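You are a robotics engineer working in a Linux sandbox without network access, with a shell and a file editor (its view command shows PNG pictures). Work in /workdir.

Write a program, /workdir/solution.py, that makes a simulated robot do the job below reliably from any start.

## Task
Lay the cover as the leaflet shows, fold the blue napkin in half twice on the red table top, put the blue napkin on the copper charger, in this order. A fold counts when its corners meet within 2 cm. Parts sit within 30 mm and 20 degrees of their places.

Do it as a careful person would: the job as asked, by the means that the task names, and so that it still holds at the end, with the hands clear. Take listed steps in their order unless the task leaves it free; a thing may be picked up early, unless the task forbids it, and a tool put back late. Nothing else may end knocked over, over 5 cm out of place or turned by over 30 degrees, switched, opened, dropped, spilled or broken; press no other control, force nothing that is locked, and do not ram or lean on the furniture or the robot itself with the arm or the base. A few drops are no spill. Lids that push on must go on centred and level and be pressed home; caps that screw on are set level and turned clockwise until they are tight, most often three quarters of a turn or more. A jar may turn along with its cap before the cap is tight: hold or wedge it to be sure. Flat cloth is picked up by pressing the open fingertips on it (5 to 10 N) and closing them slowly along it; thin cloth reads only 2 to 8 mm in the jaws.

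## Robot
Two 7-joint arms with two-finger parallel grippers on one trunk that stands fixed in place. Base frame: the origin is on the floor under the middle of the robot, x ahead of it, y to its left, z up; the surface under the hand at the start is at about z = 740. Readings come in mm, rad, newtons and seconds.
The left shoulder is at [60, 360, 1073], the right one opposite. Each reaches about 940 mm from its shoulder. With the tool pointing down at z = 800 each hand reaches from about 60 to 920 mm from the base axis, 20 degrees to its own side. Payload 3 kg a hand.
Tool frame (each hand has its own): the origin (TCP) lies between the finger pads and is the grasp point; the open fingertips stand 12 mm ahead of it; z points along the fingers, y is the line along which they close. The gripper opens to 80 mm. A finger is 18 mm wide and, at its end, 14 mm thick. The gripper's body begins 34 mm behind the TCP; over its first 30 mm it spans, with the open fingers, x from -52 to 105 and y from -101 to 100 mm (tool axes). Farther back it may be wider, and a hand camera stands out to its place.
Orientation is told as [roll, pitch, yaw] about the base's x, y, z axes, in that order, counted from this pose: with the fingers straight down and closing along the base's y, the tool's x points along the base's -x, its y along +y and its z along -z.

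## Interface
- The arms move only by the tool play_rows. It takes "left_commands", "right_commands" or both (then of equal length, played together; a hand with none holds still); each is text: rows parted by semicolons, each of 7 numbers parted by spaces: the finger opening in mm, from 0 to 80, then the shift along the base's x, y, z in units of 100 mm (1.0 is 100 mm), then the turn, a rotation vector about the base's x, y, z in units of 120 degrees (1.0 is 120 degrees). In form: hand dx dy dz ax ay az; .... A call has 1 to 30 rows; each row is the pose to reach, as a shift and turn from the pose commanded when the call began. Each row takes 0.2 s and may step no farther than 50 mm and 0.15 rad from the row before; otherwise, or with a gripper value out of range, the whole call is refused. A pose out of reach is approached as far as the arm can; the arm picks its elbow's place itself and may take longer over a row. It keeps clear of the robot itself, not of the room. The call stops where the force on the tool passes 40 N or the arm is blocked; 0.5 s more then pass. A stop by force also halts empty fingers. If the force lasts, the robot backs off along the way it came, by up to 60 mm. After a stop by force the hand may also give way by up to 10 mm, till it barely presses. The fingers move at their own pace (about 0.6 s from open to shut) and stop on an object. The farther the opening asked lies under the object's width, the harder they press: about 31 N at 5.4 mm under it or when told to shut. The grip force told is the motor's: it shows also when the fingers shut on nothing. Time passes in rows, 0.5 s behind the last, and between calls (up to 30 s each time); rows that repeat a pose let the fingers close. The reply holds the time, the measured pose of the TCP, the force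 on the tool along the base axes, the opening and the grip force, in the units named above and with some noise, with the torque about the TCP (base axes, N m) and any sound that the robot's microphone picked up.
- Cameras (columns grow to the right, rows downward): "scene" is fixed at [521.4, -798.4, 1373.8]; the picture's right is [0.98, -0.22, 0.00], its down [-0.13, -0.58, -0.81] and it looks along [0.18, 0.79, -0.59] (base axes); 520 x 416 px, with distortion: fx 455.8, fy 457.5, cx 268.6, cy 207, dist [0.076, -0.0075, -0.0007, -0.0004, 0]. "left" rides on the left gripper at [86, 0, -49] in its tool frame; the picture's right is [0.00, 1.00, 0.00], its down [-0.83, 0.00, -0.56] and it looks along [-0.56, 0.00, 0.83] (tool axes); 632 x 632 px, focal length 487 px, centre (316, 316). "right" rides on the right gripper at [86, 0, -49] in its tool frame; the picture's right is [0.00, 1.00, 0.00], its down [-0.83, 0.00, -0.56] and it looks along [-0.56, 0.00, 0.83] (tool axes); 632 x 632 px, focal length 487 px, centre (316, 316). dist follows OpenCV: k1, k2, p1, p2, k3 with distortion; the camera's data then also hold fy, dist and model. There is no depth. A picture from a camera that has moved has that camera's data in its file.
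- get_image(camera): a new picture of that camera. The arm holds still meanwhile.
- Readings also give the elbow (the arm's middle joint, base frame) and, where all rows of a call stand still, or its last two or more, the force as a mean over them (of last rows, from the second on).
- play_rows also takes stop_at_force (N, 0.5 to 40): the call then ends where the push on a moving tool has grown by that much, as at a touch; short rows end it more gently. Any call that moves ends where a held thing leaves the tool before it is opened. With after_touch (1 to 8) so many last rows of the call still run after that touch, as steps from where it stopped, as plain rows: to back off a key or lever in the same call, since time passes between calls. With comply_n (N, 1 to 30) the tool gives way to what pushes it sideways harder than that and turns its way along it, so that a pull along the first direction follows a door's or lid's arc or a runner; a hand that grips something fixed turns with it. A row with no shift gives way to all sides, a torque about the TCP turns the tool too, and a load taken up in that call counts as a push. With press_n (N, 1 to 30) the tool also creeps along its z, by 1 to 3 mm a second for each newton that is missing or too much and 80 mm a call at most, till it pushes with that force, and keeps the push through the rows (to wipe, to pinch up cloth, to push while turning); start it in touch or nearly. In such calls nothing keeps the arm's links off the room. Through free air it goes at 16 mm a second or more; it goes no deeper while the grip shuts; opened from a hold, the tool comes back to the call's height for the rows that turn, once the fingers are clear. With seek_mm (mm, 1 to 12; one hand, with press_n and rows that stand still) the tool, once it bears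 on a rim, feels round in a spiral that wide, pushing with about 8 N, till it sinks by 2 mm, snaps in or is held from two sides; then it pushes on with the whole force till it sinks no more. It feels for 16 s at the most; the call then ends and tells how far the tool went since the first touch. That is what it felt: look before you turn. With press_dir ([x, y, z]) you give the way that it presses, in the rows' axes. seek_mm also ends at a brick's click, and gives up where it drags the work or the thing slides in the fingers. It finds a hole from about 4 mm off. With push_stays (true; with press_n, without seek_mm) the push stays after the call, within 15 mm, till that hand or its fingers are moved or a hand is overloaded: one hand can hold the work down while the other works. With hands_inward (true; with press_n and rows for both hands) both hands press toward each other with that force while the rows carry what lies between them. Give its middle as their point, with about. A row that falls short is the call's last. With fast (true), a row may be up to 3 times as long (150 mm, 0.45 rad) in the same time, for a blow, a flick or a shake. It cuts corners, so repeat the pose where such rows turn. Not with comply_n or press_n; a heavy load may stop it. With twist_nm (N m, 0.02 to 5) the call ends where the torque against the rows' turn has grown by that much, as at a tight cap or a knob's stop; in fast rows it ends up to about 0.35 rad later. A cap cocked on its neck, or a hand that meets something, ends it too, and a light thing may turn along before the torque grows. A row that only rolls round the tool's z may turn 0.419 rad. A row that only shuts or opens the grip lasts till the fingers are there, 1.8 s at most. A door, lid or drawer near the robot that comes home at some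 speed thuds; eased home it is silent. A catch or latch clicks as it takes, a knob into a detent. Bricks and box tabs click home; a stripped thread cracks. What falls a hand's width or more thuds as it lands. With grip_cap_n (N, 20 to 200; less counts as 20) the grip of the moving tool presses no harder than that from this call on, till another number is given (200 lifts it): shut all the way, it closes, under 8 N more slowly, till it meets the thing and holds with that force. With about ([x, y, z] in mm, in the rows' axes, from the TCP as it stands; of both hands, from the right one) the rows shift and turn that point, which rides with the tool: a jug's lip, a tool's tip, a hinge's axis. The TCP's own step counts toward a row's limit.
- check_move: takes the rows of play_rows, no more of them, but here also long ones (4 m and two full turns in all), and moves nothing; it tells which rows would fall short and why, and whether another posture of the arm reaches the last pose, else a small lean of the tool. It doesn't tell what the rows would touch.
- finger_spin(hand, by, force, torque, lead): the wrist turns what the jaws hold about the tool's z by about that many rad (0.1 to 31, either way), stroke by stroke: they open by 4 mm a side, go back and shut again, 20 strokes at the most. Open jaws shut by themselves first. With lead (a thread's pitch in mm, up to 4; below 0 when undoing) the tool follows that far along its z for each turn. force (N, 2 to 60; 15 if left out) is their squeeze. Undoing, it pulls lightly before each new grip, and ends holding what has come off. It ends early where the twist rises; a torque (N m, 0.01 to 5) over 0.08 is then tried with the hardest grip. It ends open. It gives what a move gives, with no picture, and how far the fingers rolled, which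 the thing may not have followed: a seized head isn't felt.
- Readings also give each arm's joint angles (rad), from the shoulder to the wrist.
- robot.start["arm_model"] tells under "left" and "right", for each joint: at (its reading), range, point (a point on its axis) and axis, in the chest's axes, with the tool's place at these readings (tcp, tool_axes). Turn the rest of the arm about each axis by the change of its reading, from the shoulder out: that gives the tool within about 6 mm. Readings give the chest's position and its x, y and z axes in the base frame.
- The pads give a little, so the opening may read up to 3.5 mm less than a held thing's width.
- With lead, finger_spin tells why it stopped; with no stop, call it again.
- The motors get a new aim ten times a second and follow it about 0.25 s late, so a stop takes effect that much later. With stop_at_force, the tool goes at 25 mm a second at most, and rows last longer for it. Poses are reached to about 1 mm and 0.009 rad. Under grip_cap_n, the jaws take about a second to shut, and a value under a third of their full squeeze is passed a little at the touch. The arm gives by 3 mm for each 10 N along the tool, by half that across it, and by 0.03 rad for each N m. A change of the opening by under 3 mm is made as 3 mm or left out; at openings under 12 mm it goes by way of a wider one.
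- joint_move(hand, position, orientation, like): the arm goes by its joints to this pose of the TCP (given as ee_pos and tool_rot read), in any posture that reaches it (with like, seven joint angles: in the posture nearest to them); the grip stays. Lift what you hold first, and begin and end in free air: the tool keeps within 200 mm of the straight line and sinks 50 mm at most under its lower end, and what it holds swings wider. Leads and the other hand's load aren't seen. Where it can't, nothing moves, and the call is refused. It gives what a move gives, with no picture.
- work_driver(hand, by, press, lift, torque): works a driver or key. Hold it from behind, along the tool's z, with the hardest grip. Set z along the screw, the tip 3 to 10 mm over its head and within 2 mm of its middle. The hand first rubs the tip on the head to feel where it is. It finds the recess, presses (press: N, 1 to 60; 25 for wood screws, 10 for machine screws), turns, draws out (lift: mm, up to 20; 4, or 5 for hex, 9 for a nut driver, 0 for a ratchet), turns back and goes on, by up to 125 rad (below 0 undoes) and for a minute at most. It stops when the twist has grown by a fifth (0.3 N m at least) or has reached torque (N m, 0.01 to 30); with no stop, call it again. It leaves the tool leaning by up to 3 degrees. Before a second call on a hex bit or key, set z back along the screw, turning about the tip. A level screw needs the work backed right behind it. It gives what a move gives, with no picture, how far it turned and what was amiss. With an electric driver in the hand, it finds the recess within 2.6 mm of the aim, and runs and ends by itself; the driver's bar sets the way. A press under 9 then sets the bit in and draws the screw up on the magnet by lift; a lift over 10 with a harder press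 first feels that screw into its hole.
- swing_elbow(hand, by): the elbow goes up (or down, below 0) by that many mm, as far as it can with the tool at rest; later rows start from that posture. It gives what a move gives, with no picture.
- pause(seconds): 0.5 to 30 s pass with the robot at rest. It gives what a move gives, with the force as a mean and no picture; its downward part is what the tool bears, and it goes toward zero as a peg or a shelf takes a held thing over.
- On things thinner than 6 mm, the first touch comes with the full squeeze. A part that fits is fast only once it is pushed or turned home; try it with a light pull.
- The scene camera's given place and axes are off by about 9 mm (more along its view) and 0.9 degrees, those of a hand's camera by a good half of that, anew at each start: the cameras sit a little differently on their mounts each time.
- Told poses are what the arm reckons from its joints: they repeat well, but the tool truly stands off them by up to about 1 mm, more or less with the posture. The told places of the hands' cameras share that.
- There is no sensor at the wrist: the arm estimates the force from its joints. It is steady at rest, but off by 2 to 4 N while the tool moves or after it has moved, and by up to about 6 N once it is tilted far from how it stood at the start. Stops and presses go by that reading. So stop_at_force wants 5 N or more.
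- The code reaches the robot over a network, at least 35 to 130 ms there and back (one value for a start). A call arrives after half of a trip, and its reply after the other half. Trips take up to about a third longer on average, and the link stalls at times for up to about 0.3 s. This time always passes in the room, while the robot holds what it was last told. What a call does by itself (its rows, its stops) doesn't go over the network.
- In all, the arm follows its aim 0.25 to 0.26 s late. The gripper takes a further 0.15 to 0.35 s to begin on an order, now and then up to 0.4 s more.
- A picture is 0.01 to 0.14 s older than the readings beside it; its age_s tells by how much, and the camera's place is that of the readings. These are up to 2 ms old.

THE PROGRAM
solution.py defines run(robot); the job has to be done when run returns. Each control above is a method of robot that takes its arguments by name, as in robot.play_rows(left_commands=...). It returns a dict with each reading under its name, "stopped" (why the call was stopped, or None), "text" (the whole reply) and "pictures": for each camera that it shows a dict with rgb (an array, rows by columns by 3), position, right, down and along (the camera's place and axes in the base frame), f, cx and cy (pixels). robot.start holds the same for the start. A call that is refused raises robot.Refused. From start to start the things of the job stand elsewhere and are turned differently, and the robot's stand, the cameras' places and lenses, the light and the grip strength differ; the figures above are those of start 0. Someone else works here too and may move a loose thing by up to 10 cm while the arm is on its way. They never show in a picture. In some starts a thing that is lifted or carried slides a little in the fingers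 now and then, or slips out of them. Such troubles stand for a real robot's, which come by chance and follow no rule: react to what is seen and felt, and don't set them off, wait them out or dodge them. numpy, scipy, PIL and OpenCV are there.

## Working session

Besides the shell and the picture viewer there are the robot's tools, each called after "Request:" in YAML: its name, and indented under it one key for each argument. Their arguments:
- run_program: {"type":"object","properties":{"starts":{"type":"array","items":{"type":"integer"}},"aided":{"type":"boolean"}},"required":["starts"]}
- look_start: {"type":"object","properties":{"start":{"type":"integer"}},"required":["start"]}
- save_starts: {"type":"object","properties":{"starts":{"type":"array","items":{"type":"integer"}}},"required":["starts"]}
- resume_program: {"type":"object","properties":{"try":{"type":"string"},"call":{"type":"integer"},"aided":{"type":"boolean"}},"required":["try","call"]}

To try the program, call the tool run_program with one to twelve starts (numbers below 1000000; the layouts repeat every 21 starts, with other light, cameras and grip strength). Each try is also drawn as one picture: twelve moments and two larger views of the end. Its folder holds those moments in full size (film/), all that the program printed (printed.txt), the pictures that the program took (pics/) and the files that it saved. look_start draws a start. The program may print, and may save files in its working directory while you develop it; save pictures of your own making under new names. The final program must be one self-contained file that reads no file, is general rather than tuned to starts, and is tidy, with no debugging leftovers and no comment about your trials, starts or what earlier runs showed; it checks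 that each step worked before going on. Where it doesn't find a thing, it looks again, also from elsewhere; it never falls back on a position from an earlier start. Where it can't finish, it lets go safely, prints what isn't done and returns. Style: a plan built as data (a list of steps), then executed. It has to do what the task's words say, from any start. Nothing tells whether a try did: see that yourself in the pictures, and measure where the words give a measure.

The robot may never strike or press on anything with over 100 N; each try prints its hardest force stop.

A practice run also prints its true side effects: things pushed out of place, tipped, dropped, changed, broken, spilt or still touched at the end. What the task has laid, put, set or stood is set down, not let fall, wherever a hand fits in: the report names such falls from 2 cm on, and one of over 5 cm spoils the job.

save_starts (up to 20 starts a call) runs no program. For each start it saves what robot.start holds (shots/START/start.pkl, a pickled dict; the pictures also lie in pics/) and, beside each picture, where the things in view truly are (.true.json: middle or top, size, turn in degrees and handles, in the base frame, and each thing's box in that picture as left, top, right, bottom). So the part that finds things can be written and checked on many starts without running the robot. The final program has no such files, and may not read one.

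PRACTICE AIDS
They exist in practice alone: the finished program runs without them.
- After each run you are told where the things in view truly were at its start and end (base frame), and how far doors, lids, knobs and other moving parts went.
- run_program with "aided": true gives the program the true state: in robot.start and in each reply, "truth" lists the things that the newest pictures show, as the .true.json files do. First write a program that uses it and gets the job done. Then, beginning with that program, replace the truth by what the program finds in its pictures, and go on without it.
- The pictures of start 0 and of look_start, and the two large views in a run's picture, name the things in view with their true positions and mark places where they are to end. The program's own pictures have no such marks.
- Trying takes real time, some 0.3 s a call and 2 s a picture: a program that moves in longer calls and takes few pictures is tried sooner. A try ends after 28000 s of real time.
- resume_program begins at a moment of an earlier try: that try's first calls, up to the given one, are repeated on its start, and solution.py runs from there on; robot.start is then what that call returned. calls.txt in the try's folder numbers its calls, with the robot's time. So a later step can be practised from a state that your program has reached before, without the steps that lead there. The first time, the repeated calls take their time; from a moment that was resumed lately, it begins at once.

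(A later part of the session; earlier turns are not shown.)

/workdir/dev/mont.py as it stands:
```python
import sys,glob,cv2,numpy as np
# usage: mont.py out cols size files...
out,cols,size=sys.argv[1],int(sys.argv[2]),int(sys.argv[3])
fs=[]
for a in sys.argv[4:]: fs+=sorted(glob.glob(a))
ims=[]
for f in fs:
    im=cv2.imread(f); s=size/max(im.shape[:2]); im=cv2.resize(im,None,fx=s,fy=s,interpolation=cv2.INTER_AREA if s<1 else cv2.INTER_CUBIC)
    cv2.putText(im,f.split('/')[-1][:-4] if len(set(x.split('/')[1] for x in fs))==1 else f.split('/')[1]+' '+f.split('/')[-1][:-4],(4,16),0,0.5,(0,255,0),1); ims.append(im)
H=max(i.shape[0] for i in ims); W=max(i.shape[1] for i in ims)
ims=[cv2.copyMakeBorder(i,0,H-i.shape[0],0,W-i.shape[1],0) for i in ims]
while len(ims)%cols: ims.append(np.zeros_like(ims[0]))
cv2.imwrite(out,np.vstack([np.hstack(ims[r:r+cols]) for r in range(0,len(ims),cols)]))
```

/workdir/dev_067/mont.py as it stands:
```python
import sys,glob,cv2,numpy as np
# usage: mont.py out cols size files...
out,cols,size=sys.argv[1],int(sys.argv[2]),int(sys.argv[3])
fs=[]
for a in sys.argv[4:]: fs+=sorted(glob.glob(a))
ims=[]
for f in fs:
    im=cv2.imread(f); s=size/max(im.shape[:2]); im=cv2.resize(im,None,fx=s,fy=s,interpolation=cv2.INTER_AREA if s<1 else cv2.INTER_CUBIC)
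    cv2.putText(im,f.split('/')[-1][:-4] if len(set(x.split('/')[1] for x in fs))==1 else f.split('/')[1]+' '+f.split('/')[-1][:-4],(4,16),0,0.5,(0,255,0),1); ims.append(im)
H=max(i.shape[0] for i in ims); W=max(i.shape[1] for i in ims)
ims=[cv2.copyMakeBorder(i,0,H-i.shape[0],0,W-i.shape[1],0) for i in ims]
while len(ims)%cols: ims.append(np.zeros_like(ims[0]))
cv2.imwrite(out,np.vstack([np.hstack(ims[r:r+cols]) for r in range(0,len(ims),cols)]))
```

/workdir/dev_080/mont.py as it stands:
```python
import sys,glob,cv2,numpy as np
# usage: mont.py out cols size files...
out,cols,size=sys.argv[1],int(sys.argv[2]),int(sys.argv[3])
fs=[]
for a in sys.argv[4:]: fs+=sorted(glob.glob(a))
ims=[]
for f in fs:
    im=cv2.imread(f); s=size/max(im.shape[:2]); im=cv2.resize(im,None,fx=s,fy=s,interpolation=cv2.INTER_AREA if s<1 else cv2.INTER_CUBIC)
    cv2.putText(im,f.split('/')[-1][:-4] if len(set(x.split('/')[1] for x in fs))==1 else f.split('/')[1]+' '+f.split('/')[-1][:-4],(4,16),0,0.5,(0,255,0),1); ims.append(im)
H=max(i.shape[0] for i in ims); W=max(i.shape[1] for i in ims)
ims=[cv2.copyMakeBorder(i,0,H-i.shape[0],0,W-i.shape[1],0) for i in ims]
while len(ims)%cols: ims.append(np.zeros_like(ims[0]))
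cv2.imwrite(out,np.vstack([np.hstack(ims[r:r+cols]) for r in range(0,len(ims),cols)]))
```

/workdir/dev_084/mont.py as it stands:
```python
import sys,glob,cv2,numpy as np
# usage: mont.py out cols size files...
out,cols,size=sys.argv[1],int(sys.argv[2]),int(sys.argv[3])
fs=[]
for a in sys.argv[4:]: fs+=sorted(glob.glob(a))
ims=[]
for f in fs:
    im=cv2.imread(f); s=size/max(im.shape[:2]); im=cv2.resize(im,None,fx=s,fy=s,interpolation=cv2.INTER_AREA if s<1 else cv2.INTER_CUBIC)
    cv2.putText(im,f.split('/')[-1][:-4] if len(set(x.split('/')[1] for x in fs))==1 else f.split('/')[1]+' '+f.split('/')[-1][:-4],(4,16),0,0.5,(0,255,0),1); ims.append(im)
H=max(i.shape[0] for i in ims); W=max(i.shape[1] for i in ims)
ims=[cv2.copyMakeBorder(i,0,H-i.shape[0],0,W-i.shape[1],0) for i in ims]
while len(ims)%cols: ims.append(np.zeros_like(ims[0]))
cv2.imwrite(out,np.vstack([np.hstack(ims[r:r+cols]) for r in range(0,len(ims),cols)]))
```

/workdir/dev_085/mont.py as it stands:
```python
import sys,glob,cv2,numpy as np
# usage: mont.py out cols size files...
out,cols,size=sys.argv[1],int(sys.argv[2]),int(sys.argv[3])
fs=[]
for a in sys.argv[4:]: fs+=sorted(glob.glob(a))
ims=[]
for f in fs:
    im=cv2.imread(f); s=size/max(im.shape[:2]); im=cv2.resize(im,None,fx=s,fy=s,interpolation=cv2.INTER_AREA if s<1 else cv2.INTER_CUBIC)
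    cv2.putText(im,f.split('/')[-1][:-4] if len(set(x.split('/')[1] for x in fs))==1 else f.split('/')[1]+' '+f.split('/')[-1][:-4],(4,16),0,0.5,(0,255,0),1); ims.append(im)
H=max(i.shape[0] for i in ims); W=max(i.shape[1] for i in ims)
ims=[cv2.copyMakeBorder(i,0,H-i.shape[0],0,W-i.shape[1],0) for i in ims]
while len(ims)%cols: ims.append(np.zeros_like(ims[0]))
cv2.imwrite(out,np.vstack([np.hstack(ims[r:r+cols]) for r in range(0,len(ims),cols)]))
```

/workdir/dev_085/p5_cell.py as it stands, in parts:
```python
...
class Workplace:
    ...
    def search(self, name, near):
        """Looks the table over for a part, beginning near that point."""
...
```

```bash
cd /workdir && grep -v '^   can' runs/086_start6006/log.txt | sed -n '/== 11/,$p' | cut -c1-250;  echo; grep -v '^   can' runs/086_start6001/log.txt | sed -n '/== 6/,$p' | cut -c1-250
```

```text
== 11 put the napkin on the charger  call 324 T 613
  look 629 [[36, 422], [32, 256], [200, 252], [204, 420]] size 168 167 turn -1 miss [2, 2, 3, 2] fill 0.99
    T 629  [[30, 253, 1], [29, 257, 1], [29, 260, 5], [33, 257, 5]] open 0.26 top 17 sides [6, 4, 5, 5] max 8
    end [-6, 420] expected [-18, 422]
    end [-11, 256] expected [-18, 256]
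    end [-25, 419] expected [-18, 420]
    end [-25, 256] expected [-18, 256]
  scoop [[-25, 395], [-25, 273]]
    T 663 before [[-16, 253, -21], [-15, 256, -24], [-27, 260, -10], [-22, 257, -13]] open 0.25 top 17 sides [10, 4, 18, 6] max 18
   widths [5.2, 5.3]
  open [[152, 69], [141, -53]] [3.2, 5.0] [[24, -18, -95], [-24, -18, 85]]
    T 692 held [[135, -66, 25], [191, 58, 6], [122, -54, 55], [135, -61, 30]] open 0.22 top 55 sides [7, 137, 140, 29] max 140
  look 710 [[130, 98], [99, -62], [260, -93], [294, 72]] size 164 166 turn -11 miss [4, 7, 4, 5] fill 0.97
    T 710  [[106, -65, 8], [189, 59, 6], [102, -55, 17], [106, -61, 8]] open 0.25 top 32 sides [4, 149, 144, 11] max 149
== 12 check the cover at the end  call 372 T 710
== 13 take the hands away  call 374 T 711

== 6 spread the napkin  call 140 T 287
  look 298 [[35, 457], [19, 300], [185, 268], [235, 463]] size 183 179 turn -7 miss [20, 33, 9, 16] fill 0.93
    T 298  [[169, 475, 2], [223, 345, 1], [187, 275, 1], [55, 399, 1]] open 0.29 top 56 sides [137, 140, 78, 181] max 200
  corners left [([219, 341], 165, 94, [40, 40], 0.09), ([187, 275], 142, 79, [30, 75], 0.01), ([218, 405], -163, 63, [16, 30], 0.05), ([97, 273], 53, 104, [22, 75], 0.2), ([226, 421], 121, 77, [16, 16], 0.09), ([44, 316], 82, 70, [22, 30], 0.01)]
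  corners left [([321, 374], -162, 93, [30, 75], 0.02), ([249, 444], 168, 99, [22, 22], 0.13), ([183, 243], 123, 84, [55, 55], 0.02)]
  pinch left True [286, 371, -118] 2.1 0.0
  corners right [([187, 248], 121, 85, [75, 75], 0.01)]
  pinch right True [162, 274, 77] 2.4 0.0
  take_corners True area 0.27
  taut 292 [[100, 538], [100, 247]]
    T 380  [[86, 559, 31], [110, 558, 312], [109, 224, 311], [113, 253, 37]] open 0.06 top 338 sides [307, 282, 334, 275] max 437
  forces [0.6, 0.1] [0.6, 0.6, 0.1, 0.7, 1.5, 3.8, 0.6]
  let go [[305, 534], [305, 256]] [2.1, 2.4]
    T 388 held [[17, 567, 3], [320, 553, 31], [320, 233, 32], [23, 239, 4]] open 0.88 top 51 sides [328, 304, 320, 298] max 451
  look 401 [[16, 563], [24, 235], [339, 229], [325, 566]] size 312 333 turn 1 miss [1, 5, 9, 5] fill 0.94
    T 401  [[17, 567, 3], [332, 555, 1], [343, 234, 1], [23, 239, 4]] open 0.91 top 26 sides [328, 315, 321, 320] max 466
== 7 check the cover before folding  call 200 T 401
== 8 fold the napkin in half  call 204 T 408
  look 414 [[17, 563], [25, 235], [340, 230], [326, 567]] size 312 333 turn 1 miss [2, 5, 9, 5] fill 0.95
    T 414  [[17, 567, 3], [332, 555, 1], [343, 234, 1], [23, 239, 4]] open 0.91 top 26 sides [328, 315, 321, 320] max 466
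    end [-16, 562] expected [-18, 563]
    end [-13, 239] expected [-18, 235]
  scoop [[-16, 534], [-13, 267]]
    T 427 before [[-16, 567, 2], [318, 553, 1], [312, 223, 1], [-18, 243, -4]] open 0.97 top 9 sides [325, 334, 330, 330] max 475
   widths [1.8, 1.8]
  taut 279 [[80, 540], [80, 261]]
    T 456  [[89, 569, 354], [77, 555, 21], [83, 225, 26], [90, 243, 358]] open 0.06 top 359 sides [326, 333, 330, 332] max 475
  forces [-0.6, -0.2] [-0.2, 0.3, 0.0, 0.0, 1.9, 4.2, 1.1]
    end [308, 274] expected [320, 263]
    end [-20, 282] expected [-13, 263]
    T 466 free [[324, 368, 258], [305, 270, 1], [-23, 283, -3], [-7, 365, 263]] open 0.31 top 264 sides [331, 275, 328, 279] max 442
  let go [[286, 294], [6, 295]] [1.4, 1.8]
    T 473 held [[316, 286, 29], [304, 276, 1], [-17, 276, -21], [-17, 284, 33]] open 0.48 top 35 sides [333, 32, 321, 54] max 336
  look 488 [[-17, 436], [-16, 272], [313, 280], [310, 441]] size 328 163 turn 1 miss [12, 6, 6, 3] fill 0.97
    T 488  [[314, 280, 1], [304, 275, 1], [-17, 275, -22], [-16, 273, -6]] open 0.49 top 11 sides [330, 11, 321, 16] max 331
== 9 fold it in half again  call 249 T 488
  look 489 [[-16, 435], [-16, 270], [314, 279], [311, 440]] size 328 163 turn 2 miss [12, 7, 6, 3] fill 0.97
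    T 489  [[314, 280, 1], [304, 275, 1], [-17, 275, -22], [-16, 273, -6]] open 0.49 top 11 sides [330, 11, 321, 16] max 331
    end [-22, 437] expected [-16, 435]
    end [-18, 277] expected [-16, 270]
  scoop [[-22, 412], [-18, 294]]
    T 495 before [[314, 280, 1], [304, 275, 1], [-17, 275, -22], [-16, 273, -6]] open 0.49 top 11 sides [330, 11, 321, 16] max 331
   widths [2.1, 1.8]
    end [193, 440] expected [190, 437]
    end [187, 280] expected [190, 270]
    T 513 free [[185, 281, 1], [175, 276, 1], [31, 466, 13], [24, 281, 185]] open 0.28 top 186 sides [244, 11, 239, 252] max 252
    end [183, 441] expected [190, 437]
    end [177, 280] expected [190, 270]
    T 517 free [[175, 281, 1], [164, 276, 1], [36, 467, 15], [24, 281, 185]] open 0.27 top 185 sides [238, 12, 230, 252] max 252
  open [[150, 417], [149, 298]] [2.1, 1.8] [[-15, -17, -90], [15, -17, 90]]
    T 521 held [[175, 281, 1], [164, 276, 1], [30, 462, 0], [155, 285, 38]] open 0.26 top 39 sides [42, 12, 229, 220] max 232
  look 537 [[23, 465], [5, 286], [173, 278], [181, 457]] size 163 180 turn -2 miss [2, 14, 6, 17] fill 0.93
    T 537  [[175, 281, 1], [164, 276, 1], [30, 462, 0], [133, 281, 8]] open 0.26 top 37 sides [42, 12, 229, 208] max 232
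fold it in half again: the napkin measures 163 by 180 mm, not 166 by 166
== 6 spread the napkin  call 286 T 542
  look 544 [[22, 464], [5, 285], [173, 278], [180, 457]] size 163 179 turn -2 miss [2, 15, 6, 18] fill 0.93
    T 544  [[175, 281, 1], [164, 276, 1], [30, 462, 0], [133, 281, 8]] open 0.26 top 37 sides [42, 12, 229, 208] max 232
  pinch left True [42, 313, -123] 2.1 0.0
  glance right area 0.30 len 288 [([280, 489], [22, 40], 0.13), ([96, 410], [16, 40], 0.14), ([75, 483], [40, 75], 0.07)]
    T 576  [[221, 484, 7], [96, 410, 1], [124, 459, 1], [294, 545, 14]] open 0.32 top 61 sides [96, 145, 56, 191] max 240
  let go [[292, 626], [13, 318]] [2.1, 80.1]
    T 576 held [[221, 484, 7], [96, 410, 1], [124, 459, 1], [294, 545, 14]] open 0.32 top 61 sides [96, 145, 56, 191] max 240
  pinch left True [129, 436, -143] 2.1 0.0
  glance right area 0.30 len 295 [([281, 518], [40, 40], 0.01), ([193, 419], [22, 22], 0.04), ([108, 414], [22, 30], 0.04), ([46, 460], [40, 75], 0.02)]
    T 612  [[107, 411, 1], [297, 591, 70], [287, 516, 4], [46, 461, 1]] open 0.33 top 70 sides [78, 271, 100, 247] max 291
  let go [[292, 626], [13, 318]] [2.1, 80.1]
    T 612 held [[107, 411, 1], [297, 591, 70], [287, 516, 4], [46, 461, 1]] open 0.33 top 70 sides [78, 271, 100, 247] max 291
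  pinch left False [78, 478, -152] 50.4 0.0
  pinch left False [85, 482, -152] 62.6 0.0
  pinch left False [93, 482, 24] 55.6 0.0
spread the napkin: the left hand did not get hold of the napkin
== 6 spread the napkin  call 344 T 686
  look 690 [[292, 696], [22, 488], [172, 394], [363, 635]] size 134 321 turn -41 miss [22, 14, 15, 11] fill 0.95
    T 690  [[105, 413, 1], [359, 624, 3], [283, 516, 4], [32, 476, 1]] open 0.39 top 31 sides [96, 330, 131, 254] max 358
  pinch left False [68, 492, -154] 50.4 0.0
  pinch left True [74, 495, -154] 1.8 0.0
  glance right area 0.30 len 281 [([93, 430], [30, 30], 0.03), ([99, 476], [30, 75], 0.01)]
    T 746  [[283, 563, 0], [93, 429, 1], [99, 475, 1], [265, 592, 42]] open 0.29 top 59 sides [54, 233, 46, 207] max 241
  let go [[292, 626], [13, 318]] [1.8, 80.1]
    T 746 held [[283, 563, 0], [93, 429, 1], [99, 475, 1], [265, 592, 42]] open 0.29 top 59 sides [54, 233, 46, 207] max 241
  pinch left True [142, 426, -152] 2.8 0.0
  glance right area 0.22 len 211 [([136, 480], [22, 55], 0.06)]
    T 785  [[164, 474, 1], [257, 618, 55], [266, 615, 14], [137, 480, 1]] open 0.25 top 72 sides [27, 179, 42, 187] max 190
  let go [[292, 626], [13, 318]] [2.4, 80.1]
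    T 785 held [[164, 474, 1], [257, 618, 55], [266, 615, 14], [137, 480, 1]] open 0.25 top 72 sides [27, 179, 42, 187] max 190
  pinch left True [165, 504, -140] 2.4 0.0
  glance right area 0.30 len 379 [([80, 473], [22, 22], 0.12)]
    T 824  [[287, 603, 39], [214, 476, 2], [123, 280, 7], [155, 406, 15]] open 0.3 top 61 sides [238, 151, 215, 130] max 363
  let go [[292, 626], [13, 318]] [2.4, 80.1]
    T 824 held [[287, 603, 39], [214, 476, 2], [123, 280, 7], [155, 406, 14]] open 0.3 top 61 sides [238, 151, 215, 129] max 363
  pinch left True [118, 435, -116] 2.1 0.0
  glance right area 0.24 len 241 [([172, 416], [30, 40], 0.05)]
    T 867  [[191, 443, 1], [185, 437, 1], [199, 525, 32], [314, 597, 32]] open 0.23 top 69 sides [200, 8, 94, 136] max 208
  pinch right True [182, 451, 51] 2.4 0.0
  take_askew None area 0.37
  taut 291 [[100, 538], [100, 247]]
    T 922  [[120, 380, 108], [115, 222, 282], [75, 499, 201], [124, 532, 295]] open 0.17 top 344 sides [241, 235, 291, 111] max 310
  forces [0.4, 0.5] [0.8, 1.2, 2.1, 2.6, 3.0, 3.9, 2.2]
  let go [[305, 533], [305, 256]] [2.1, 1.8]
    T 929 held [[118, 381, 1], [325, 238, 1], [192, 505, 1], [335, 535, 18]] open 0.39 top 56 sides [267, 251, 297, 147] max 297
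  glance left area 0.39 len 368 [([191, 499], [16, 22], 0.02), ([341, 287], [22, 75], 0.05), ([116, 379], [75, 75], 0.02)]
    T 938  [[118, 381, 1], [325, 238, 1], [193, 504, 1], [336, 518, 2]] open 0.4 top 47 sides [258, 251, 296, 143] max 296
spread the napkin: no corner of the napkin lies free
  let go [[111, 395], [305, 256]] [79.8, 1.8]
    T 938 held [[118, 381, 1], [325, 238, 1], [193, 504, 1], [336, 518, 2]] open 0.4 top 46 sides [258, 251, 296, 143] max 296
== 6 spread the napkin  call 464 T 951
  look 953 [[287, 587], [115, 377], [330, 219], [374, 532]] size 185 279 turn -32 miss [24, 5, 3, 26] fill 0.92
    T 953  [[117, 381, 1], [326, 236, 1], [193, 504, 1], [340, 519, 2]] open 0.42 top 45 sides [262, 254, 298, 147] max 298
  pinch left True [317, 256, -68] 2.4 0.0
  glance right area 0.35 len 306 [([222, 332], [16, 22], 0.12), ([195, 334], [22, 30], 0.11)]
    T 985  [[184, 603, 1], [278, 594, 44], [153, 521, 1], [222, 330, 5]] open 0.31 top 73 sides [275, 104, 151, 203] max 275
  let go [[292, 626], [13, 318]] [2.4, 79.8]
    T 985 held [[184, 603, 1], [278, 594, 44], [153, 521, 1], [222, 330, 5]] open 0.31 top 73 sides [275, 104, 151, 203] max 275
  pinch left True [212, 370, -109] 3.5 0.0
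  glance right area 0.36 len 271 [([172, 380], [30, 40], 0.06)]
    T 1029  [[146, 538, 13], [179, 371, 22], [130, 533, 8], [283, 590, 53]] open 0.37 top 71 sides [152, 170, 169, 169] max 245
  let go [[292, 626], [13, 318]] [3.5, 79.8]
    T 1029 held [[146, 538, 13], [179, 371, 22], [130, 533, 8], [283, 590, 53]] open 0.37 top 71 sides [152, 170, 169, 169] max 245
   STOP 1052.3 stopped in row 2 (left hand): the held thing left the tool; the commanded pose is now the measured one [] {'left': ([650, 237, 796, 0, 0, -130], [652, 237, 802, 0, 0, -129], [307, 343, 1286])}
  pinch left False [201, 407, -130] 50.4 0.0
  pinch left True [207, 411, -132] 1.8 0.0
  glance right area 0.35 len 302 [([58, 434], [22, 30], 0.18)]
    T 1083  [[119, 542, 1], [297, 600, 78], [167, 465, 14], [77, 453, 27]] open 0.35 top 78 sides [101, 202, 198, 91] max 270
  let go [[292, 626], [13, 318]] [1.8, 79.8]
    T 1083 held [[119, 542, 1], [296, 600, 78], [167, 465, 14], [77, 453, 27]] open 0.35 top 78 sides [101, 201, 198, 91] max 269
  pinch left True [96, 446, 22] 3.1 0.0
  glance right area 0.32 len 327 [([202, 369], [16, 30], 0.18), ([106, 356], [16, 30], 0.09)]
    T 1126  [[130, 502, 24], [131, 356, 1], [162, 492, 1], [309, 625, 57]] open 0.31 top 72 sides [219, 147, 139, 205] max 327
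  let go [[292, 626], [13, 318]] [3.1, 79.8]
    T 1126 held [[130, 502, 24], [131, 356, 1], [162, 492, 1], [310, 625, 57]] open 0.31 top 72 sides [220, 147, 139, 206] max 328
  pinch left False [134, 378, -115] 50.0 0.0
  pinch left True [136, 385, -113] 1.8 0.0
  glance right area 0.44 len 336 [([51, 524], [55, 55], 0.02), ([135, 329], [22, 40], 0.12), ([84, 460], [22, 40], 0.01)]
    T 1202  [[82, 461, 2], [252, 607, 45], [51, 525, 1], [152, 345, 5]] open 0.45 top 65 sides [135, 227, 220, 206] max 282
  let go [[292, 626], [13, 318]] [1.8, 79.8]
    T 1202 held [[82, 461, 2], [252, 607, 45], [51, 525, 1], [152, 345, 5]] open 0.45 top 65 sides [135, 227, 220, 206] max 282
spread the napkin: the napkin does not unfold
== 6 spread the napkin  call 563 T 1217
  look 1220 [[65, 589], [120, 320], [232, 299], [308, 671]] size 170 318 turn -9 miss [43, 15, 17, 22] fill 0.95
    T 1220  [[82, 461, 2], [252, 659, 8], [51, 525, 1], [152, 345, 5]] open 0.47 top 33 sides [135, 260, 240, 206] max 329
  pinch left True [165, 345, -138] 1.8 0.0
  glance right area 0.40 len 366 [([-14, 423], [30, 30], 0.21), ([186, 367], [40, 75], 0.05)]
    T 1254  [[182, 402, 3], [-15, 414, 21], [99, 442, 2], [255, 611, 44]] open 0.38 top 65 sides [224, 198, 118, 233] max 334
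  let go [[292, 626], [13, 318]] [1.8, 79.8]
    T 1254 held [[182, 402, 3], [-15, 414, 21], [99, 442, 2], [255, 611, 44]] open 0.38 top 65 sides [224, 198, 118, 233] max 334
  pinch left True [133, 393, -146] 1.8 0.0
  glance right area 0.41 len 399 [([-23, 377], [75, 75], 0.01)]
    T 1293  [[-23, 380, -11], [154, 487, 1], [260, 616, 35], [156, 464, 1]] open 0.39 top 58 sides [198, 207, 169, 186] max 371
spread the napkin: the right hand did not get hold of the napkin
  let go [[292, 626], [13, 318]] [1.8, 79.8]
    T 1293 held [[-23, 380, -11], [154, 487, 1], [260, 616, 35], [156, 464, 1]] open 0.39 top 58 sides [198, 207, 169, 186] max 371
```

```bash
cd /workdir && cat > tmp/st.py <<'E'
import glob,re,sys
for f in sorted(glob.glob('runs/0[78]*/log.txt')):
    if int(f[5:8])<int(sys.argv[1]): continue
    L=open(f).read().split('\n'); step=None; out={}
    for i,l in enumerate(L):
        m=re.match(r'== (\d+)',l)
        if m: step=int(m.group(1)); ends=[]
        if l.startswith('    end'): ends.append(eval(l.split('end ')[1].split(' expected')[0])[0])
        if l.startswith('  scoop') and step==int(sys.argv[2]):
            t=re.search(r'(\[\[.*\]\])',L[i+1]); c=eval(t.group(1)) if t else []
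            w=[x for x in L[i+1:i+4] if 'widths' in x]
            j=next((k for k in range(i,len(L)) if L[k].startswith('  open') or L[k].startswith('  let go')),None)
            w2=re.search(r'\]\] (\[[^\]]*\])',L[j]).group(1) if j else ''
            k=next((k for k in range(j or i,len(L)) if L[k].startswith('  look')),None)
            res=re.search(r'max (\d+)',L[k+1]).group(1) if k and 'max' in L[k+1] else ''
            print(f[5:18],ends,[(a[0],a[2]) for a in c if a[0]<50],w[0].split('widths')[1] if w else '',w2,'->',res)
E
echo fold2; python3 tmp/st.py 76 9; echo serve; python3 tmp/st.py 76 11
```

```text
fold2
076_start14/l [-13, -6, -13, -13] [(-17, -2), (-15, -2)]   -> 
077_start14/l [-13, -7, -13, -12] [(-16, -2), (-14, -2)]  [2.2, 2.2] [2.2, 2.2] -> 12
080_start3001 [-23, -22] [(-21, -7), (-16, -4)]  [2.2, 2.2] [2.2, 2.2] -> 
080_start3006 [-20, -17] [(-18, -17), (-15, -11)]  [1.9, 2.3] [1.9, 2.3] -> 
080_start3010 [-21, -17] [(-17, -25), (-17, -14)]  [2.3, 1.6] [2.1, 1.6] -> 
080_start3017 [-18, -18] [(-19, -20), (-15, -12)]  [2.1, 4.5] [2.1, 4.2] -> 38
080_start3020 [-21, -21] [(-23, -9), (-18, -5)]  [2.0, 2.3] [2.0, 2.3] -> 19
083_start3001 [-18, -15] [(-14, -1), (-12, 0)]  [2.2, 2.2] [2.2, 2.2] -> 6
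083_start3003 [-16, -16] [(-12, 0), (-8, 1)]  [2.4, 2.2] [2.2, 2.2] -> 12
083_start3010 [-16, -15] [(-15, -1), (-10, 0)]  [2.3, 2.1] [2.3, 2.1] -> 5
083_start3017 [-18, -10, -18, -11] [(-13, 0), (-6, 1)]  [2.1, 2.1] [2.1, 2.1] -> 13
083_start3020 [-20, -14] [(-14, -1), (-11, 0)]  [2.3, 2.3] [2.3, 2.3] -> 9
084_start3010 [-22, -18] [(-18, -3), (-9, -1)]  [2.1, 2.3] [2.1, 2.1] -> 8
084_start4001 [-13, -13, -14, -19] [(-18, -3), (-13, -1)]  [2.2, 2.2] [2.2, 2.1] -> 6
084_start4002 [-14, -13, -14, -19] [(-19, -2), (-17, -1)]  [2.2, 2.2] [2.2, 2.2] -> 6
084_start4003 [-23, -16] [(-16, -7), (-11, -3)]  [2.2, 2.2] [2.0, 2.2] -> 12
084_start4004 [-27, -16] [(-15, -3), (-12, 0)]  [1.8, 2.0] [1.8, 2.0] -> 158
084_start4005 [-19, -12, -20, -18] [(-17, -3), (-13, -2)]  [2.2, 2.2] [2.2, 2.2] -> 8
084_start4008 [-12, -10, -20, -18] [(-21, -5), (-14, -1)]  [2.2, 2.2] [2.2, 2.2] -> 6
085_start5007 [-23, -20] [(-22, -4), (-15, -2)]  [2.2, 2.2] [2.2, 2.2] -> 7
085_start5008 [-23, -19] [(-19, -2), (-12, 0)]  [2.6, 2.3] [2.3, 2.3] -> 5
085_start5014 [-24, -18] [(-20, -2), (-11, -2)]  [2.5, 2.3] [2.3, 2.3] -> 11
086_start6001 [-22, -18] [(-17, -22), (-16, -6)]  [2.1, 1.8] [2.1, 1.8] -> 232
086_start6003 [-14, -12, -14, -19] [(-16, -2), (-13, 0)]  [2.2, 2.2] [2.2, 2.2] -> 6
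086_start6004 [-21, -18] [(-15, -2), (-12, 0)]  [2.2, 2.2] [2.2, 2.2] -> 7
086_start6005 [-19, -20] [(-22, -4), (-14, -2)]  [2.2, 2.2] [2.2, 2.2] -> 7
086_start6006 [-14, -16] [(-14, -1), (-9, 1)]  [2.2, 2.1] [2.2, 2.1] -> 9
086_start6008 [-20, -17] [(-20, 0), (-13, 0)]  [2.2, 2.2] [2.2, 2.2] -> 8
086_start6105 [-22, -20] [(-19, -2), (-13, 0)]  [2.2, 2.2] [2.2, 2.2] -> 7
serve
077_start14/l [-24, -17] [(-19, -6), (-15, -5), (-21, 7), (-21, 1)]  [3.1, 3.0] [3.0, 2.9] -> 10
080_start3017 [-27, -24] [(-22, -10), (-20, -13), (-24, 15), (-22, 21)]  [3.5, 5.2] [3.1, 4.9] -> 40
083_start3001 [-27, -21] [(-17, -13), (-15, -13), (-21, -6), (-20, -5)]  [5.0, 3.1] [3.1, 3.1] -> 6
083_start3003 [-19, -23] [(-14, -2), (-17, -4), (-20, 1), (-15, 2)]  [3.5, 3.2] [3.5, 3.0] -> 11
083_start3017 [-27, -14] [(-3, 1), (-12, -1), (-15, 2), (-9, 3)]  [2.4, 5.2] [2.4, 2.8] -> 15
083_start3020 [-24, -20] [(-12, -1), (-13, -1), (-20, 3), (-18, 3)]  [4.0, 3.6] [3.3, 3.0] -> 11
084_start3010 [-27, -18] [(-15, -8), (-17, -10), (-18, -1), (-16, -1)]  [3.2, 3.0] [3.0, 3.0] -> 5
084_start4001 [-26, -20] [(-16, -5), (-18, -7), (-19, 0), (-17, 0)]  [3.3, 3.1] [3.1, 3.1] -> 5
084_start4002 [-8, -10, -27, -26] [(-16, -22), (-15, -22), (-28, -4), (-22, -17)]  [6.6, 2.6] [4.5, 2.6] -> 211
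084_start4003 [-26, -19] [(-16, -11), (-17, -12), (-21, 5), (-17, -2)]  [4.5, 3.4] [3.1, 3.1] -> 11
084_start4005 [-13, -16, -22, -22] [(-17, -19), (-18, -19), (-22, -9), (-21, -11)]  [3.6, 3.4] [3.1, 3.4] -> 10
084_start4008 [-26, -17] [(-12, -2), (-14, -3), (-16, 2), (-14, 2)]  [3.7, 3.1] [3.1, 3.1] -> 9
085_start5008 [-13, -19, -17, -23] [(-19, -11), (-21, -12), (-25, -5), (-21, -3)]  [3.5, 3.5] [3.5, 3.2] -> 
085_start5014 [-17, -5, -29, -13, -33, -16] [(-16, -12), (-16, -12), (-14, 6), (-16, -2)]  [2.5, 3.2] [2.3, 3.2] -> 5
086_start6003 [-25, -21] [(-16, -9), (-15, -11), (-20, -3), (-17, -3)]  [4.0, 3.4] [3.4, 3.1] -> 5
086_start6004 [-26, -20] [(-15, -5), (-17, -7), (-20, -1), (-15, 0)]  [3.8, 3.0] [3.0, 3.0] -> 6
086_start6005 [-24, -17] [(-17, -6), (-18, -9), (-20, 1), (-17, 0)]  [3.6, 3.1] [3.4, 3.1] -> 5
086_start6006 [-6, -11, -25, -25] [(-16, -21), (-15, -24), (-27, -10), (-22, -13)]  [5.2, 5.3] [3.2, 5.0] -> 149
086_start6008 [-6, -9, -23, -21] [(-18, -19), (-20, -21), (-26, -3), (-22, -9)]  [3.2, 4.0] [3.2, 4.0] -> 13
```

```bash
cd /workdir && for r in 086_start6006 086_start6008 086_start6003 086_start6004 084_start4002 084_start4005; do echo $r; grep -v '^   can' runs/$r/log.txt | sed -n '/== 11/,/scoop/p' | cut -c1-200; done; ls runs/086_start6006/pics | grep png | tail -32 | tr '\n' ' '
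```

```text
086_start6006
== 11 put the napkin on the charger  call 324 T 613
  look 629 [[36, 422], [32, 256], [200, 252], [204, 420]] size 168 167 turn -1 miss [2, 2, 3, 2] fill 0.99
    T 629  [[30, 253, 1], [29, 257, 1], [29, 260, 5], [33, 257, 5]] open 0.26 top 17 sides [6, 4, 5, 5] max 8
    end [-6, 420] expected [-18, 422]
    end [-11, 256] expected [-18, 256]
    end [-25, 419] expected [-18, 420]
    end [-25, 256] expected [-18, 256]
  scoop [[-25, 395], [-25, 273]]
086_start6008
== 11 put the napkin on the charger  call 513 T 935
  look 949 [[34, 426], [30, 260], [199, 257], [202, 423]] size 168 166 turn -1 miss [3, 4, 2, 2] fill 0.99
    T 949  [[28, 263, 1], [28, 262, 0], [31, 260, 9], [33, 261, 8]] open 0.26 top 13 sides [8, 1, 9, 2] max 9
    end [-6, 422] expected [-18, 426]
    end [-9, 263] expected [-18, 260]
    end [-23, 424] expected [-18, 422]
    end [-21, 263] expected [-18, 263]
  scoop [[-23, 400], [-21, 280]]
086_start6003
== 11 put the napkin on the charger  call 348 T 676
  look 690 [[34, 423], [29, 257], [196, 251], [203, 419]] size 168 167 turn -2 miss [3, 2, 3, 3] fill 0.99
    T 690  [[31, 256, 2], [31, 256, 1], [30, 258, 6], [33, 259, 5]] open 0.26 top 15 sides [4, 1, 5, 3] max 5
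    end [-25, 414] expected [-18, 423]
    end [-21, 251] expected [-18, 257]
  scoop [[-25, 390], [-21, 268]]
086_start6004
== 11 put the napkin on the charger  call 347 T 634
  look 648 [[35, 422], [31, 257], [199, 254], [203, 420]] size 168 165 turn -1 miss [2, 3, 3, 2] fill 0.98
    T 648  [[32, 256, 1], [30, 258, 1], [30, 260, 4], [35, 259, 5]] open 0.26 top 18 sides [5, 2, 3, 5] max 6
    end [-26, 414] expected [-18, 422]
    end [-20, 252] expected [-18, 257]
  scoop [[-26, 390], [-20, 269]]
084_start4002
== 11 put the napkin on the charger  call 347 T 646
  look 662 [[33, 423], [31, 258], [199, 254], [201, 422]] size 168 167 turn -1 miss [4, 2, 3, 3] fill 0.98
    T 662  [[28, 255, 2], [31, 257, 1], [31, 258, 6], [29, 258, 5]] open 0.25 top 12 sides [4, 3, 5, 2] max 5
    end [-8, 415] expected [-18, 423]
    end [-10, 254] expected [-18, 258]
    end [-27, 413] expected [-18, 415]
    end [-26, 252] expected [-18, 254]
  scoop [[-27, 389], [-26, 269]]
084_start4005
== 11 put the napkin on the charger  call 328 T 616
  look 630 [[31, 421], [31, 253], [198, 250], [200, 419]] size 168 168 turn -1 miss [4, 2, 3, 3] fill 0.98
    T 630  [[30, 251, 1], [30, 256, 1], [32, 253, 5], [32, 253, 5]] open 0.25 top 18 sides [4, 5, 5, 0] max 5
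    end [-13, 417] expected [-18, 421]
    end [-16, 255] expected [-18, 253]
    end [-22, 417] expected [-18, 417]
    end [-22, 256] expected [-18, 255]
  scoop [[-22, 393], [-22, 273]]
306_right.png 307_scene.png 315_left.png 316_right.png 317_scene.png 320_left.png 321_right.png 322_scene.png 324_scene.png 331_left.png 332_scene.png 333_scene.png 335_left.png 336_scene.png 348_left.png 349_scene.png 360_left.png 361_scene.png 362_scene.png 366_right.png 369_left.png 370_scene.png 378_left.png 379_right.png 389_left.png 390_right.png 391_scene.png 401_scene.png 409_right.png 410_scene.png 411_scene.png 413_right.png 
```

```bash
cd /workdir && P=runs/086_start6006/pics; Q=runs/086_start6003/pics; ls $Q | grep png | tail -12 | tr '\n' ' '; python3 dev/mont.py tmp/a.png 3 520 $P/369_left.png $P/378_left.png $P/379_right.png $P/389_left.png $P/390_right.png $P/409_right.png
```

```text
387_scene.png 391_right.png 394_left.png 395_scene.png 403_left.png 404_right.png 405_scene.png 415_scene.png 423_right.png 424_scene.png 425_scene.png 427_right.png 
```

View /workdir/tmp/a.png

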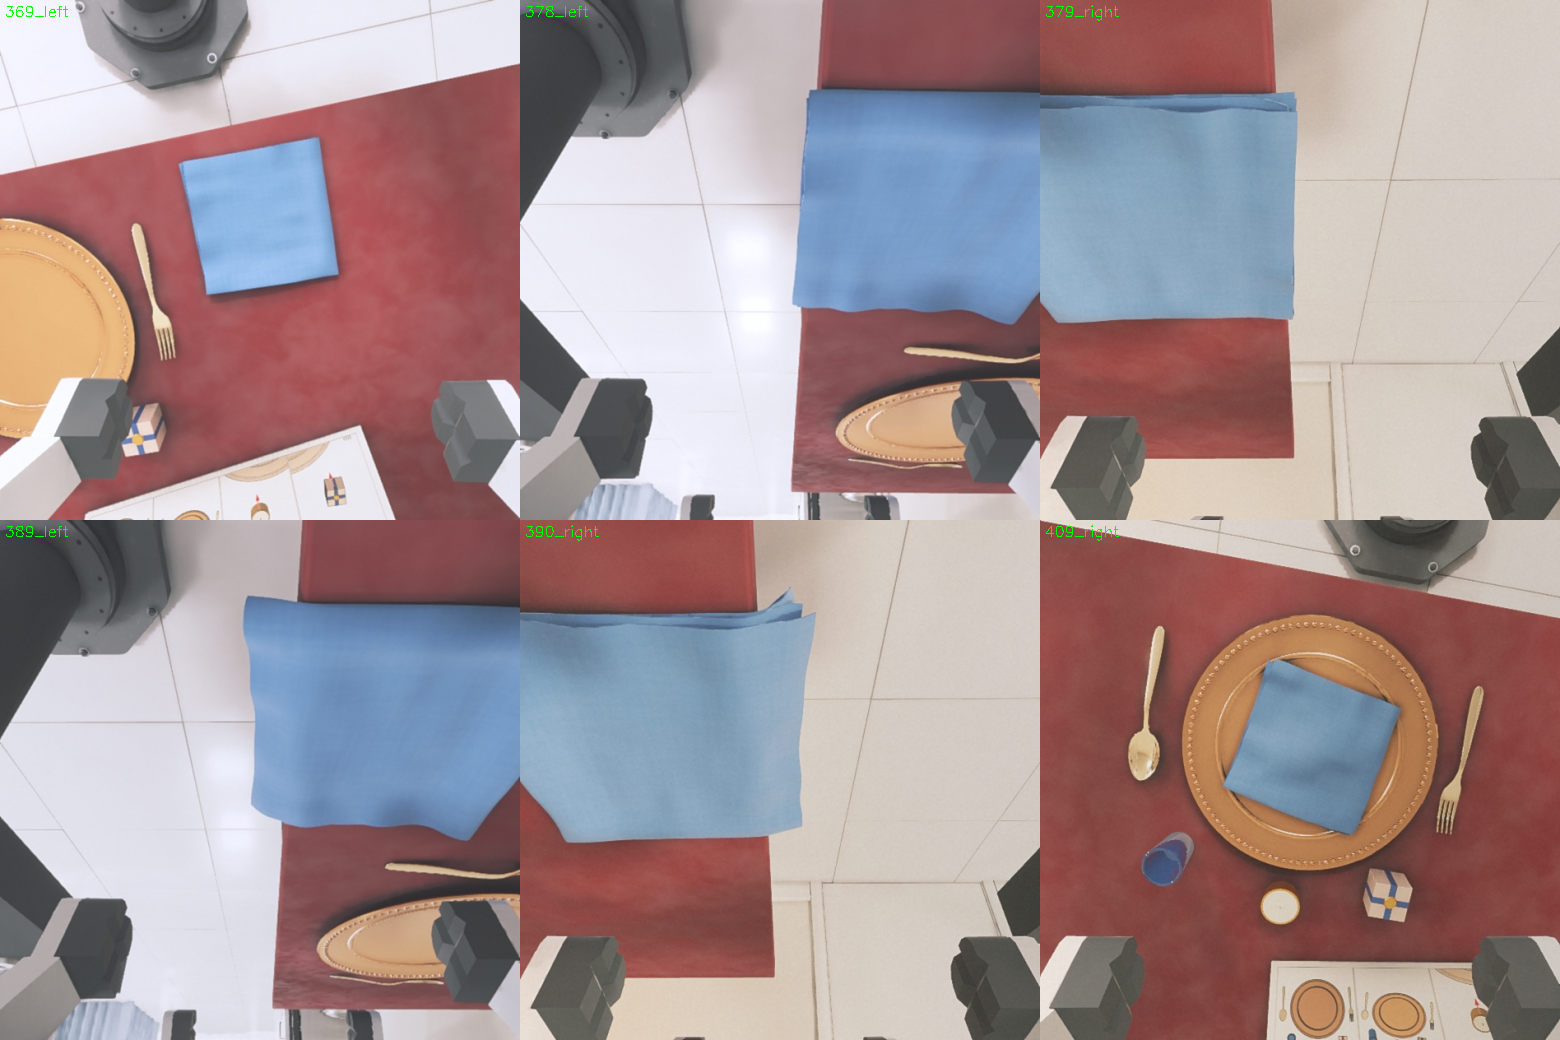

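```bash
cd /workdir && cat > tmp/st2.py <<'E'
import glob,re,sys
for f in sorted(glob.glob('runs/08[3-9]*/log.txt')+glob.glob('runs/09*/log.txt')):
    L=open(f).read().split('\n'); step=None
    for i,l in enumerate(L):
        m=re.match(r'== (\d+)',l)
        if m: step=int(m.group(1))
        if step==8 and ' free ' in l and l.startswith('    T'):
            ends=[x.split('end ')[1].split(' expected')[0] for x in L[i-3:i] if x.startswith('    end')]
            k=next((k for k in range(i,len(L)) if L[k].startswith('  look')),None)
            sc=[x for x in L[:i] if x.startswith('  scoop')][-1]; ta=[x for x in L[:i] if x.startswith('  taut')][-1]
            print(f[5:18],sc[8:],ta[2:10],ends,re.search(r'(\[\[.*\]\])',l).group(1),'|',re.search(r'(\[\[.*\]\])',L[k+1]).group(1) if k else '')
E
python3 tmp/st2.py
```

```text
083_start3001 [[-17, 532], [-15, 266]] taut 282 ['[313, 275]', '[-12, 280]'] [[324, 361, 259], [315, 274, 1], [-13, 278, -1], [-12, 364, 258]] | [[321, 274, 1], [316, 275, 1], [-14, 275, -1], [-12, 275, 0]]
083_start3003 [[-19, 538], [-16, 269]] taut 281 ['[315, 271]', '[-12, 275]'] [[325, 363, 258], [316, 268, 1], [-11, 272, 0], [-11, 364, 255]] | [[325, 274, 1], [316, 268, 1], [-12, 271, 0], [-8, 272, 1]]
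083_start3010 [[-15, 524], [-13, 254]] taut 282 ['[313, 267]', '[-11, 271]'] [[323, 358, 262], [313, 265, 4], [-14, 270, 0], [-8, 360, 260]] | [[322, 264, 1], [314, 265, 1], [-15, 267, -1], [-10, 265, 0]]
083_start3017 [[-17, 537], [-11, 268]] taut 281 ['[317, 374]', '[-8, 370]'] [[325, 466, 256], [318, 370, 1], [-12, 368, 0], [-11, 469, 254]] | [[329, 379, 1], [318, 369, 1], [-12, 368, 0], [-5, 370, 1]]
083_start3020 [[-19, 542], [-15, 277]] taut 273 ['[312, 370]', '[-12, 377]'] [[320, 463, 260], [312, 368, 1], [-12, 375, 0], [-9, 465, 258]] | [[320, 373, 1], [314, 370, 1], [-14, 372, -1], [-11, 371, 0]]
084_start3010 [[-17, 540], [-14, 268]] taut 288 ['[313, 269]', '[-15, 274]'] [[323, 359, 259], [312, 263, 1], [-17, 273, 0], [-14, 362, 258]] | [[321, 272, 1], [312, 266, 1], [-18, 268, -3], [-9, 266, -1]]
084_start4001 [[-18, 538], [-16, 270]] taut 279 ['[316, 270]', '[-10, 270]'] [[323, 359, 262], [318, 268, 1], [-9, 268, 0], [-11, 364, 256]] | [[326, 271, 1], [319, 266, 1], [-11, 264, 0], [-6, 264, 1]]
084_start4002 [[-18, 524], [-16, 255]] taut 281 ['[313, 276]', '[-10, 280]'] [[322, 359, 264], [314, 275, 1], [-11, 277, 1], [-10, 365, 263]] | [[322, 273, 1], [315, 275, 1], [-12, 275, 1], [-10, 271, 0]]
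084_start4003 [[-20, 520], [-15, 256]] taut 280 ['[309, 272]', '[-14, 279]'] [[323, 363, 260], [314, 271, 1], [-17, 283, -4], [-6, 359, 262]] | [[319, 277, 1], [314, 274, 1], [-16, 276, -7], [-11, 269, -3]]
084_start4004 [[-21, 540], [-11, 276]] taut 275 ['[307, 366]', '[-11, 370]'] [[324, 468, 251], [312, 362, 6], [-13, 367, -1], [-10, 470, 251]] | [[319, 377, 1], [313, 367, 1], [-15, 361, -3], [-12, 372, 0]]
084_start4005 [[-19, 563], [-13, 294]] taut 285 ['[315, 271]', '[-5, 262]'] [[323, 359, 261], [314, 268, 1], [-7, 263, 6], [-13, 364, 254]] | [[327, 272, 1], [316, 268, 1], [-10, 257, 0], [-5, 256, 0]]
084_start4008 [[-22, 555], [-13, 290]] taut 277 ['[315, 267]', '[-5, 267]'] [[322, 361, 261], [318, 265, 1], [-8, 266, 3], [-9, 365, 254]] | [[328, 269, 1], [320, 265, 1], [-10, 263, 2], [-3, 262, 2]]
085_start5006 [[-18, 538], [-16, 270]] taut 280 ['[311, 269]', '[-16, 276]'] [[322, 361, 260], [311, 265, 1], [-16, 274, -1], [-9, 363, 259]] | [[319, 272, 1], [312, 269, 1], [-18, 270, -3], [-14, 270, -1]]
085_start5007 [[-18, 537], [-14, 268]] taut 281 ['[309, 274]', '[-17, 284]'] [[323, 364, 260], [309, 268, 2], [-19, 281, -1], [-11, 368, 260]] | [[317, 276, 1], [309, 273, 1], [-22, 277, -4], [-15, 277, -2]]
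085_start5008 [[-19, 537], [-13, 269]] taut 280 ['[312, 272]', '[-15, 278]'] [[322, 366, 259], [313, 270, 1], [-18, 275, 0], [-11, 367, 257]] | [[319, 276, 1], [313, 273, 1], [-19, 269, -2], [-12, 270, 0]]
085_start5012 [[-15, 541], [-13, 271]] taut 282 ['[309, 370]', '[-18, 384]'] [[323, 464, 260], [309, 366, 2], [-21, 382, -2], [-10, 464, 261]] | [[317, 376, 1], [307, 372, 1], [-22, 378, -10], [-13, 375, -4]]
085_start5014 [[-16, 542], [-13, 270]] taut 284 ['[314, 282]', '[-15, 282]'] [[324, 365, 259], [312, 277, 1], [-18, 283, -2], [-9, 371, 264]] | [[321, 280, 1], [312, 279, 1], [-20, 278, -2], [-11, 273, -2]]
086_start6001 [[-16, 534], [-13, 267]] taut 279 ['[308, 274]', '[-20, 282]'] [[324, 368, 258], [305, 270, 1], [-23, 283, -3], [-7, 365, 263]] | [[314, 280, 1], [304, 275, 1], [-17, 275, -22], [-16, 273, -6]]
086_start6003 [[-15, 539], [-14, 269]] taut 282 ['[319, 272]', '[-8, 269]'] [[320, 360, 264], [320, 271, 1], [-8, 267, 1], [-12, 364, 255]] | [[326, 270, 1], [322, 269, 1], [-9, 264, 1], [-6, 265, 2]]
086_start6004 [[-18, 541], [-15, 271]] taut 282 ['[314, 269]', '[-14, 274]'] [[320, 363, 260], [314, 265, 1], [-13, 271, -1], [-12, 365, 255]] | [[320, 273, 1], [315, 268, 1], [-15, 266, -2], [-12, 270, 0]]
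086_start6005 [[-17, 538], [-14, 269]] taut 281 ['[311, 277]', '[-16, 291]'] [[322, 363, 263], [309, 273, 1], [-19, 289, -1], [-8, 363, 262]] | [[318, 278, 1], [309, 273, 1], [-22, 284, -4], [-14, 283, -2]]
086_start6006 [[-16, 538], [-13, 269]] taut 281 ['[316, 268]', '[-12, 272]'] [[323, 360, 262], [316, 265, 1], [-12, 269, 0], [-10, 362, 256]] | [[323, 267, 1], [318, 265, 1], [-14, 266, -1], [-9, 267, 1]]
086_start6008 [[-18, 537], [-12, 267]] taut 282 ['[311, 278]', '[-13, 284]'] [[322, 364, 262], [312, 274, 2], [-17, 283, 2], [-9, 362, 261]] | [[318, 279, 1], [313, 276, 1], [-20, 277, 0], [-13, 276, 0]]
086_start6105 [[-15, 538], [-16, 267]] taut 283 ['[313, 268]', '[-16, 271]'] [[323, 360, 259], [313, 264, 2], [-17, 269, 0], [-10, 360, 258]] | [[319, 267, 1], [314, 265, 1], [-19, 265, -2], [-13, 267, 0]]
```

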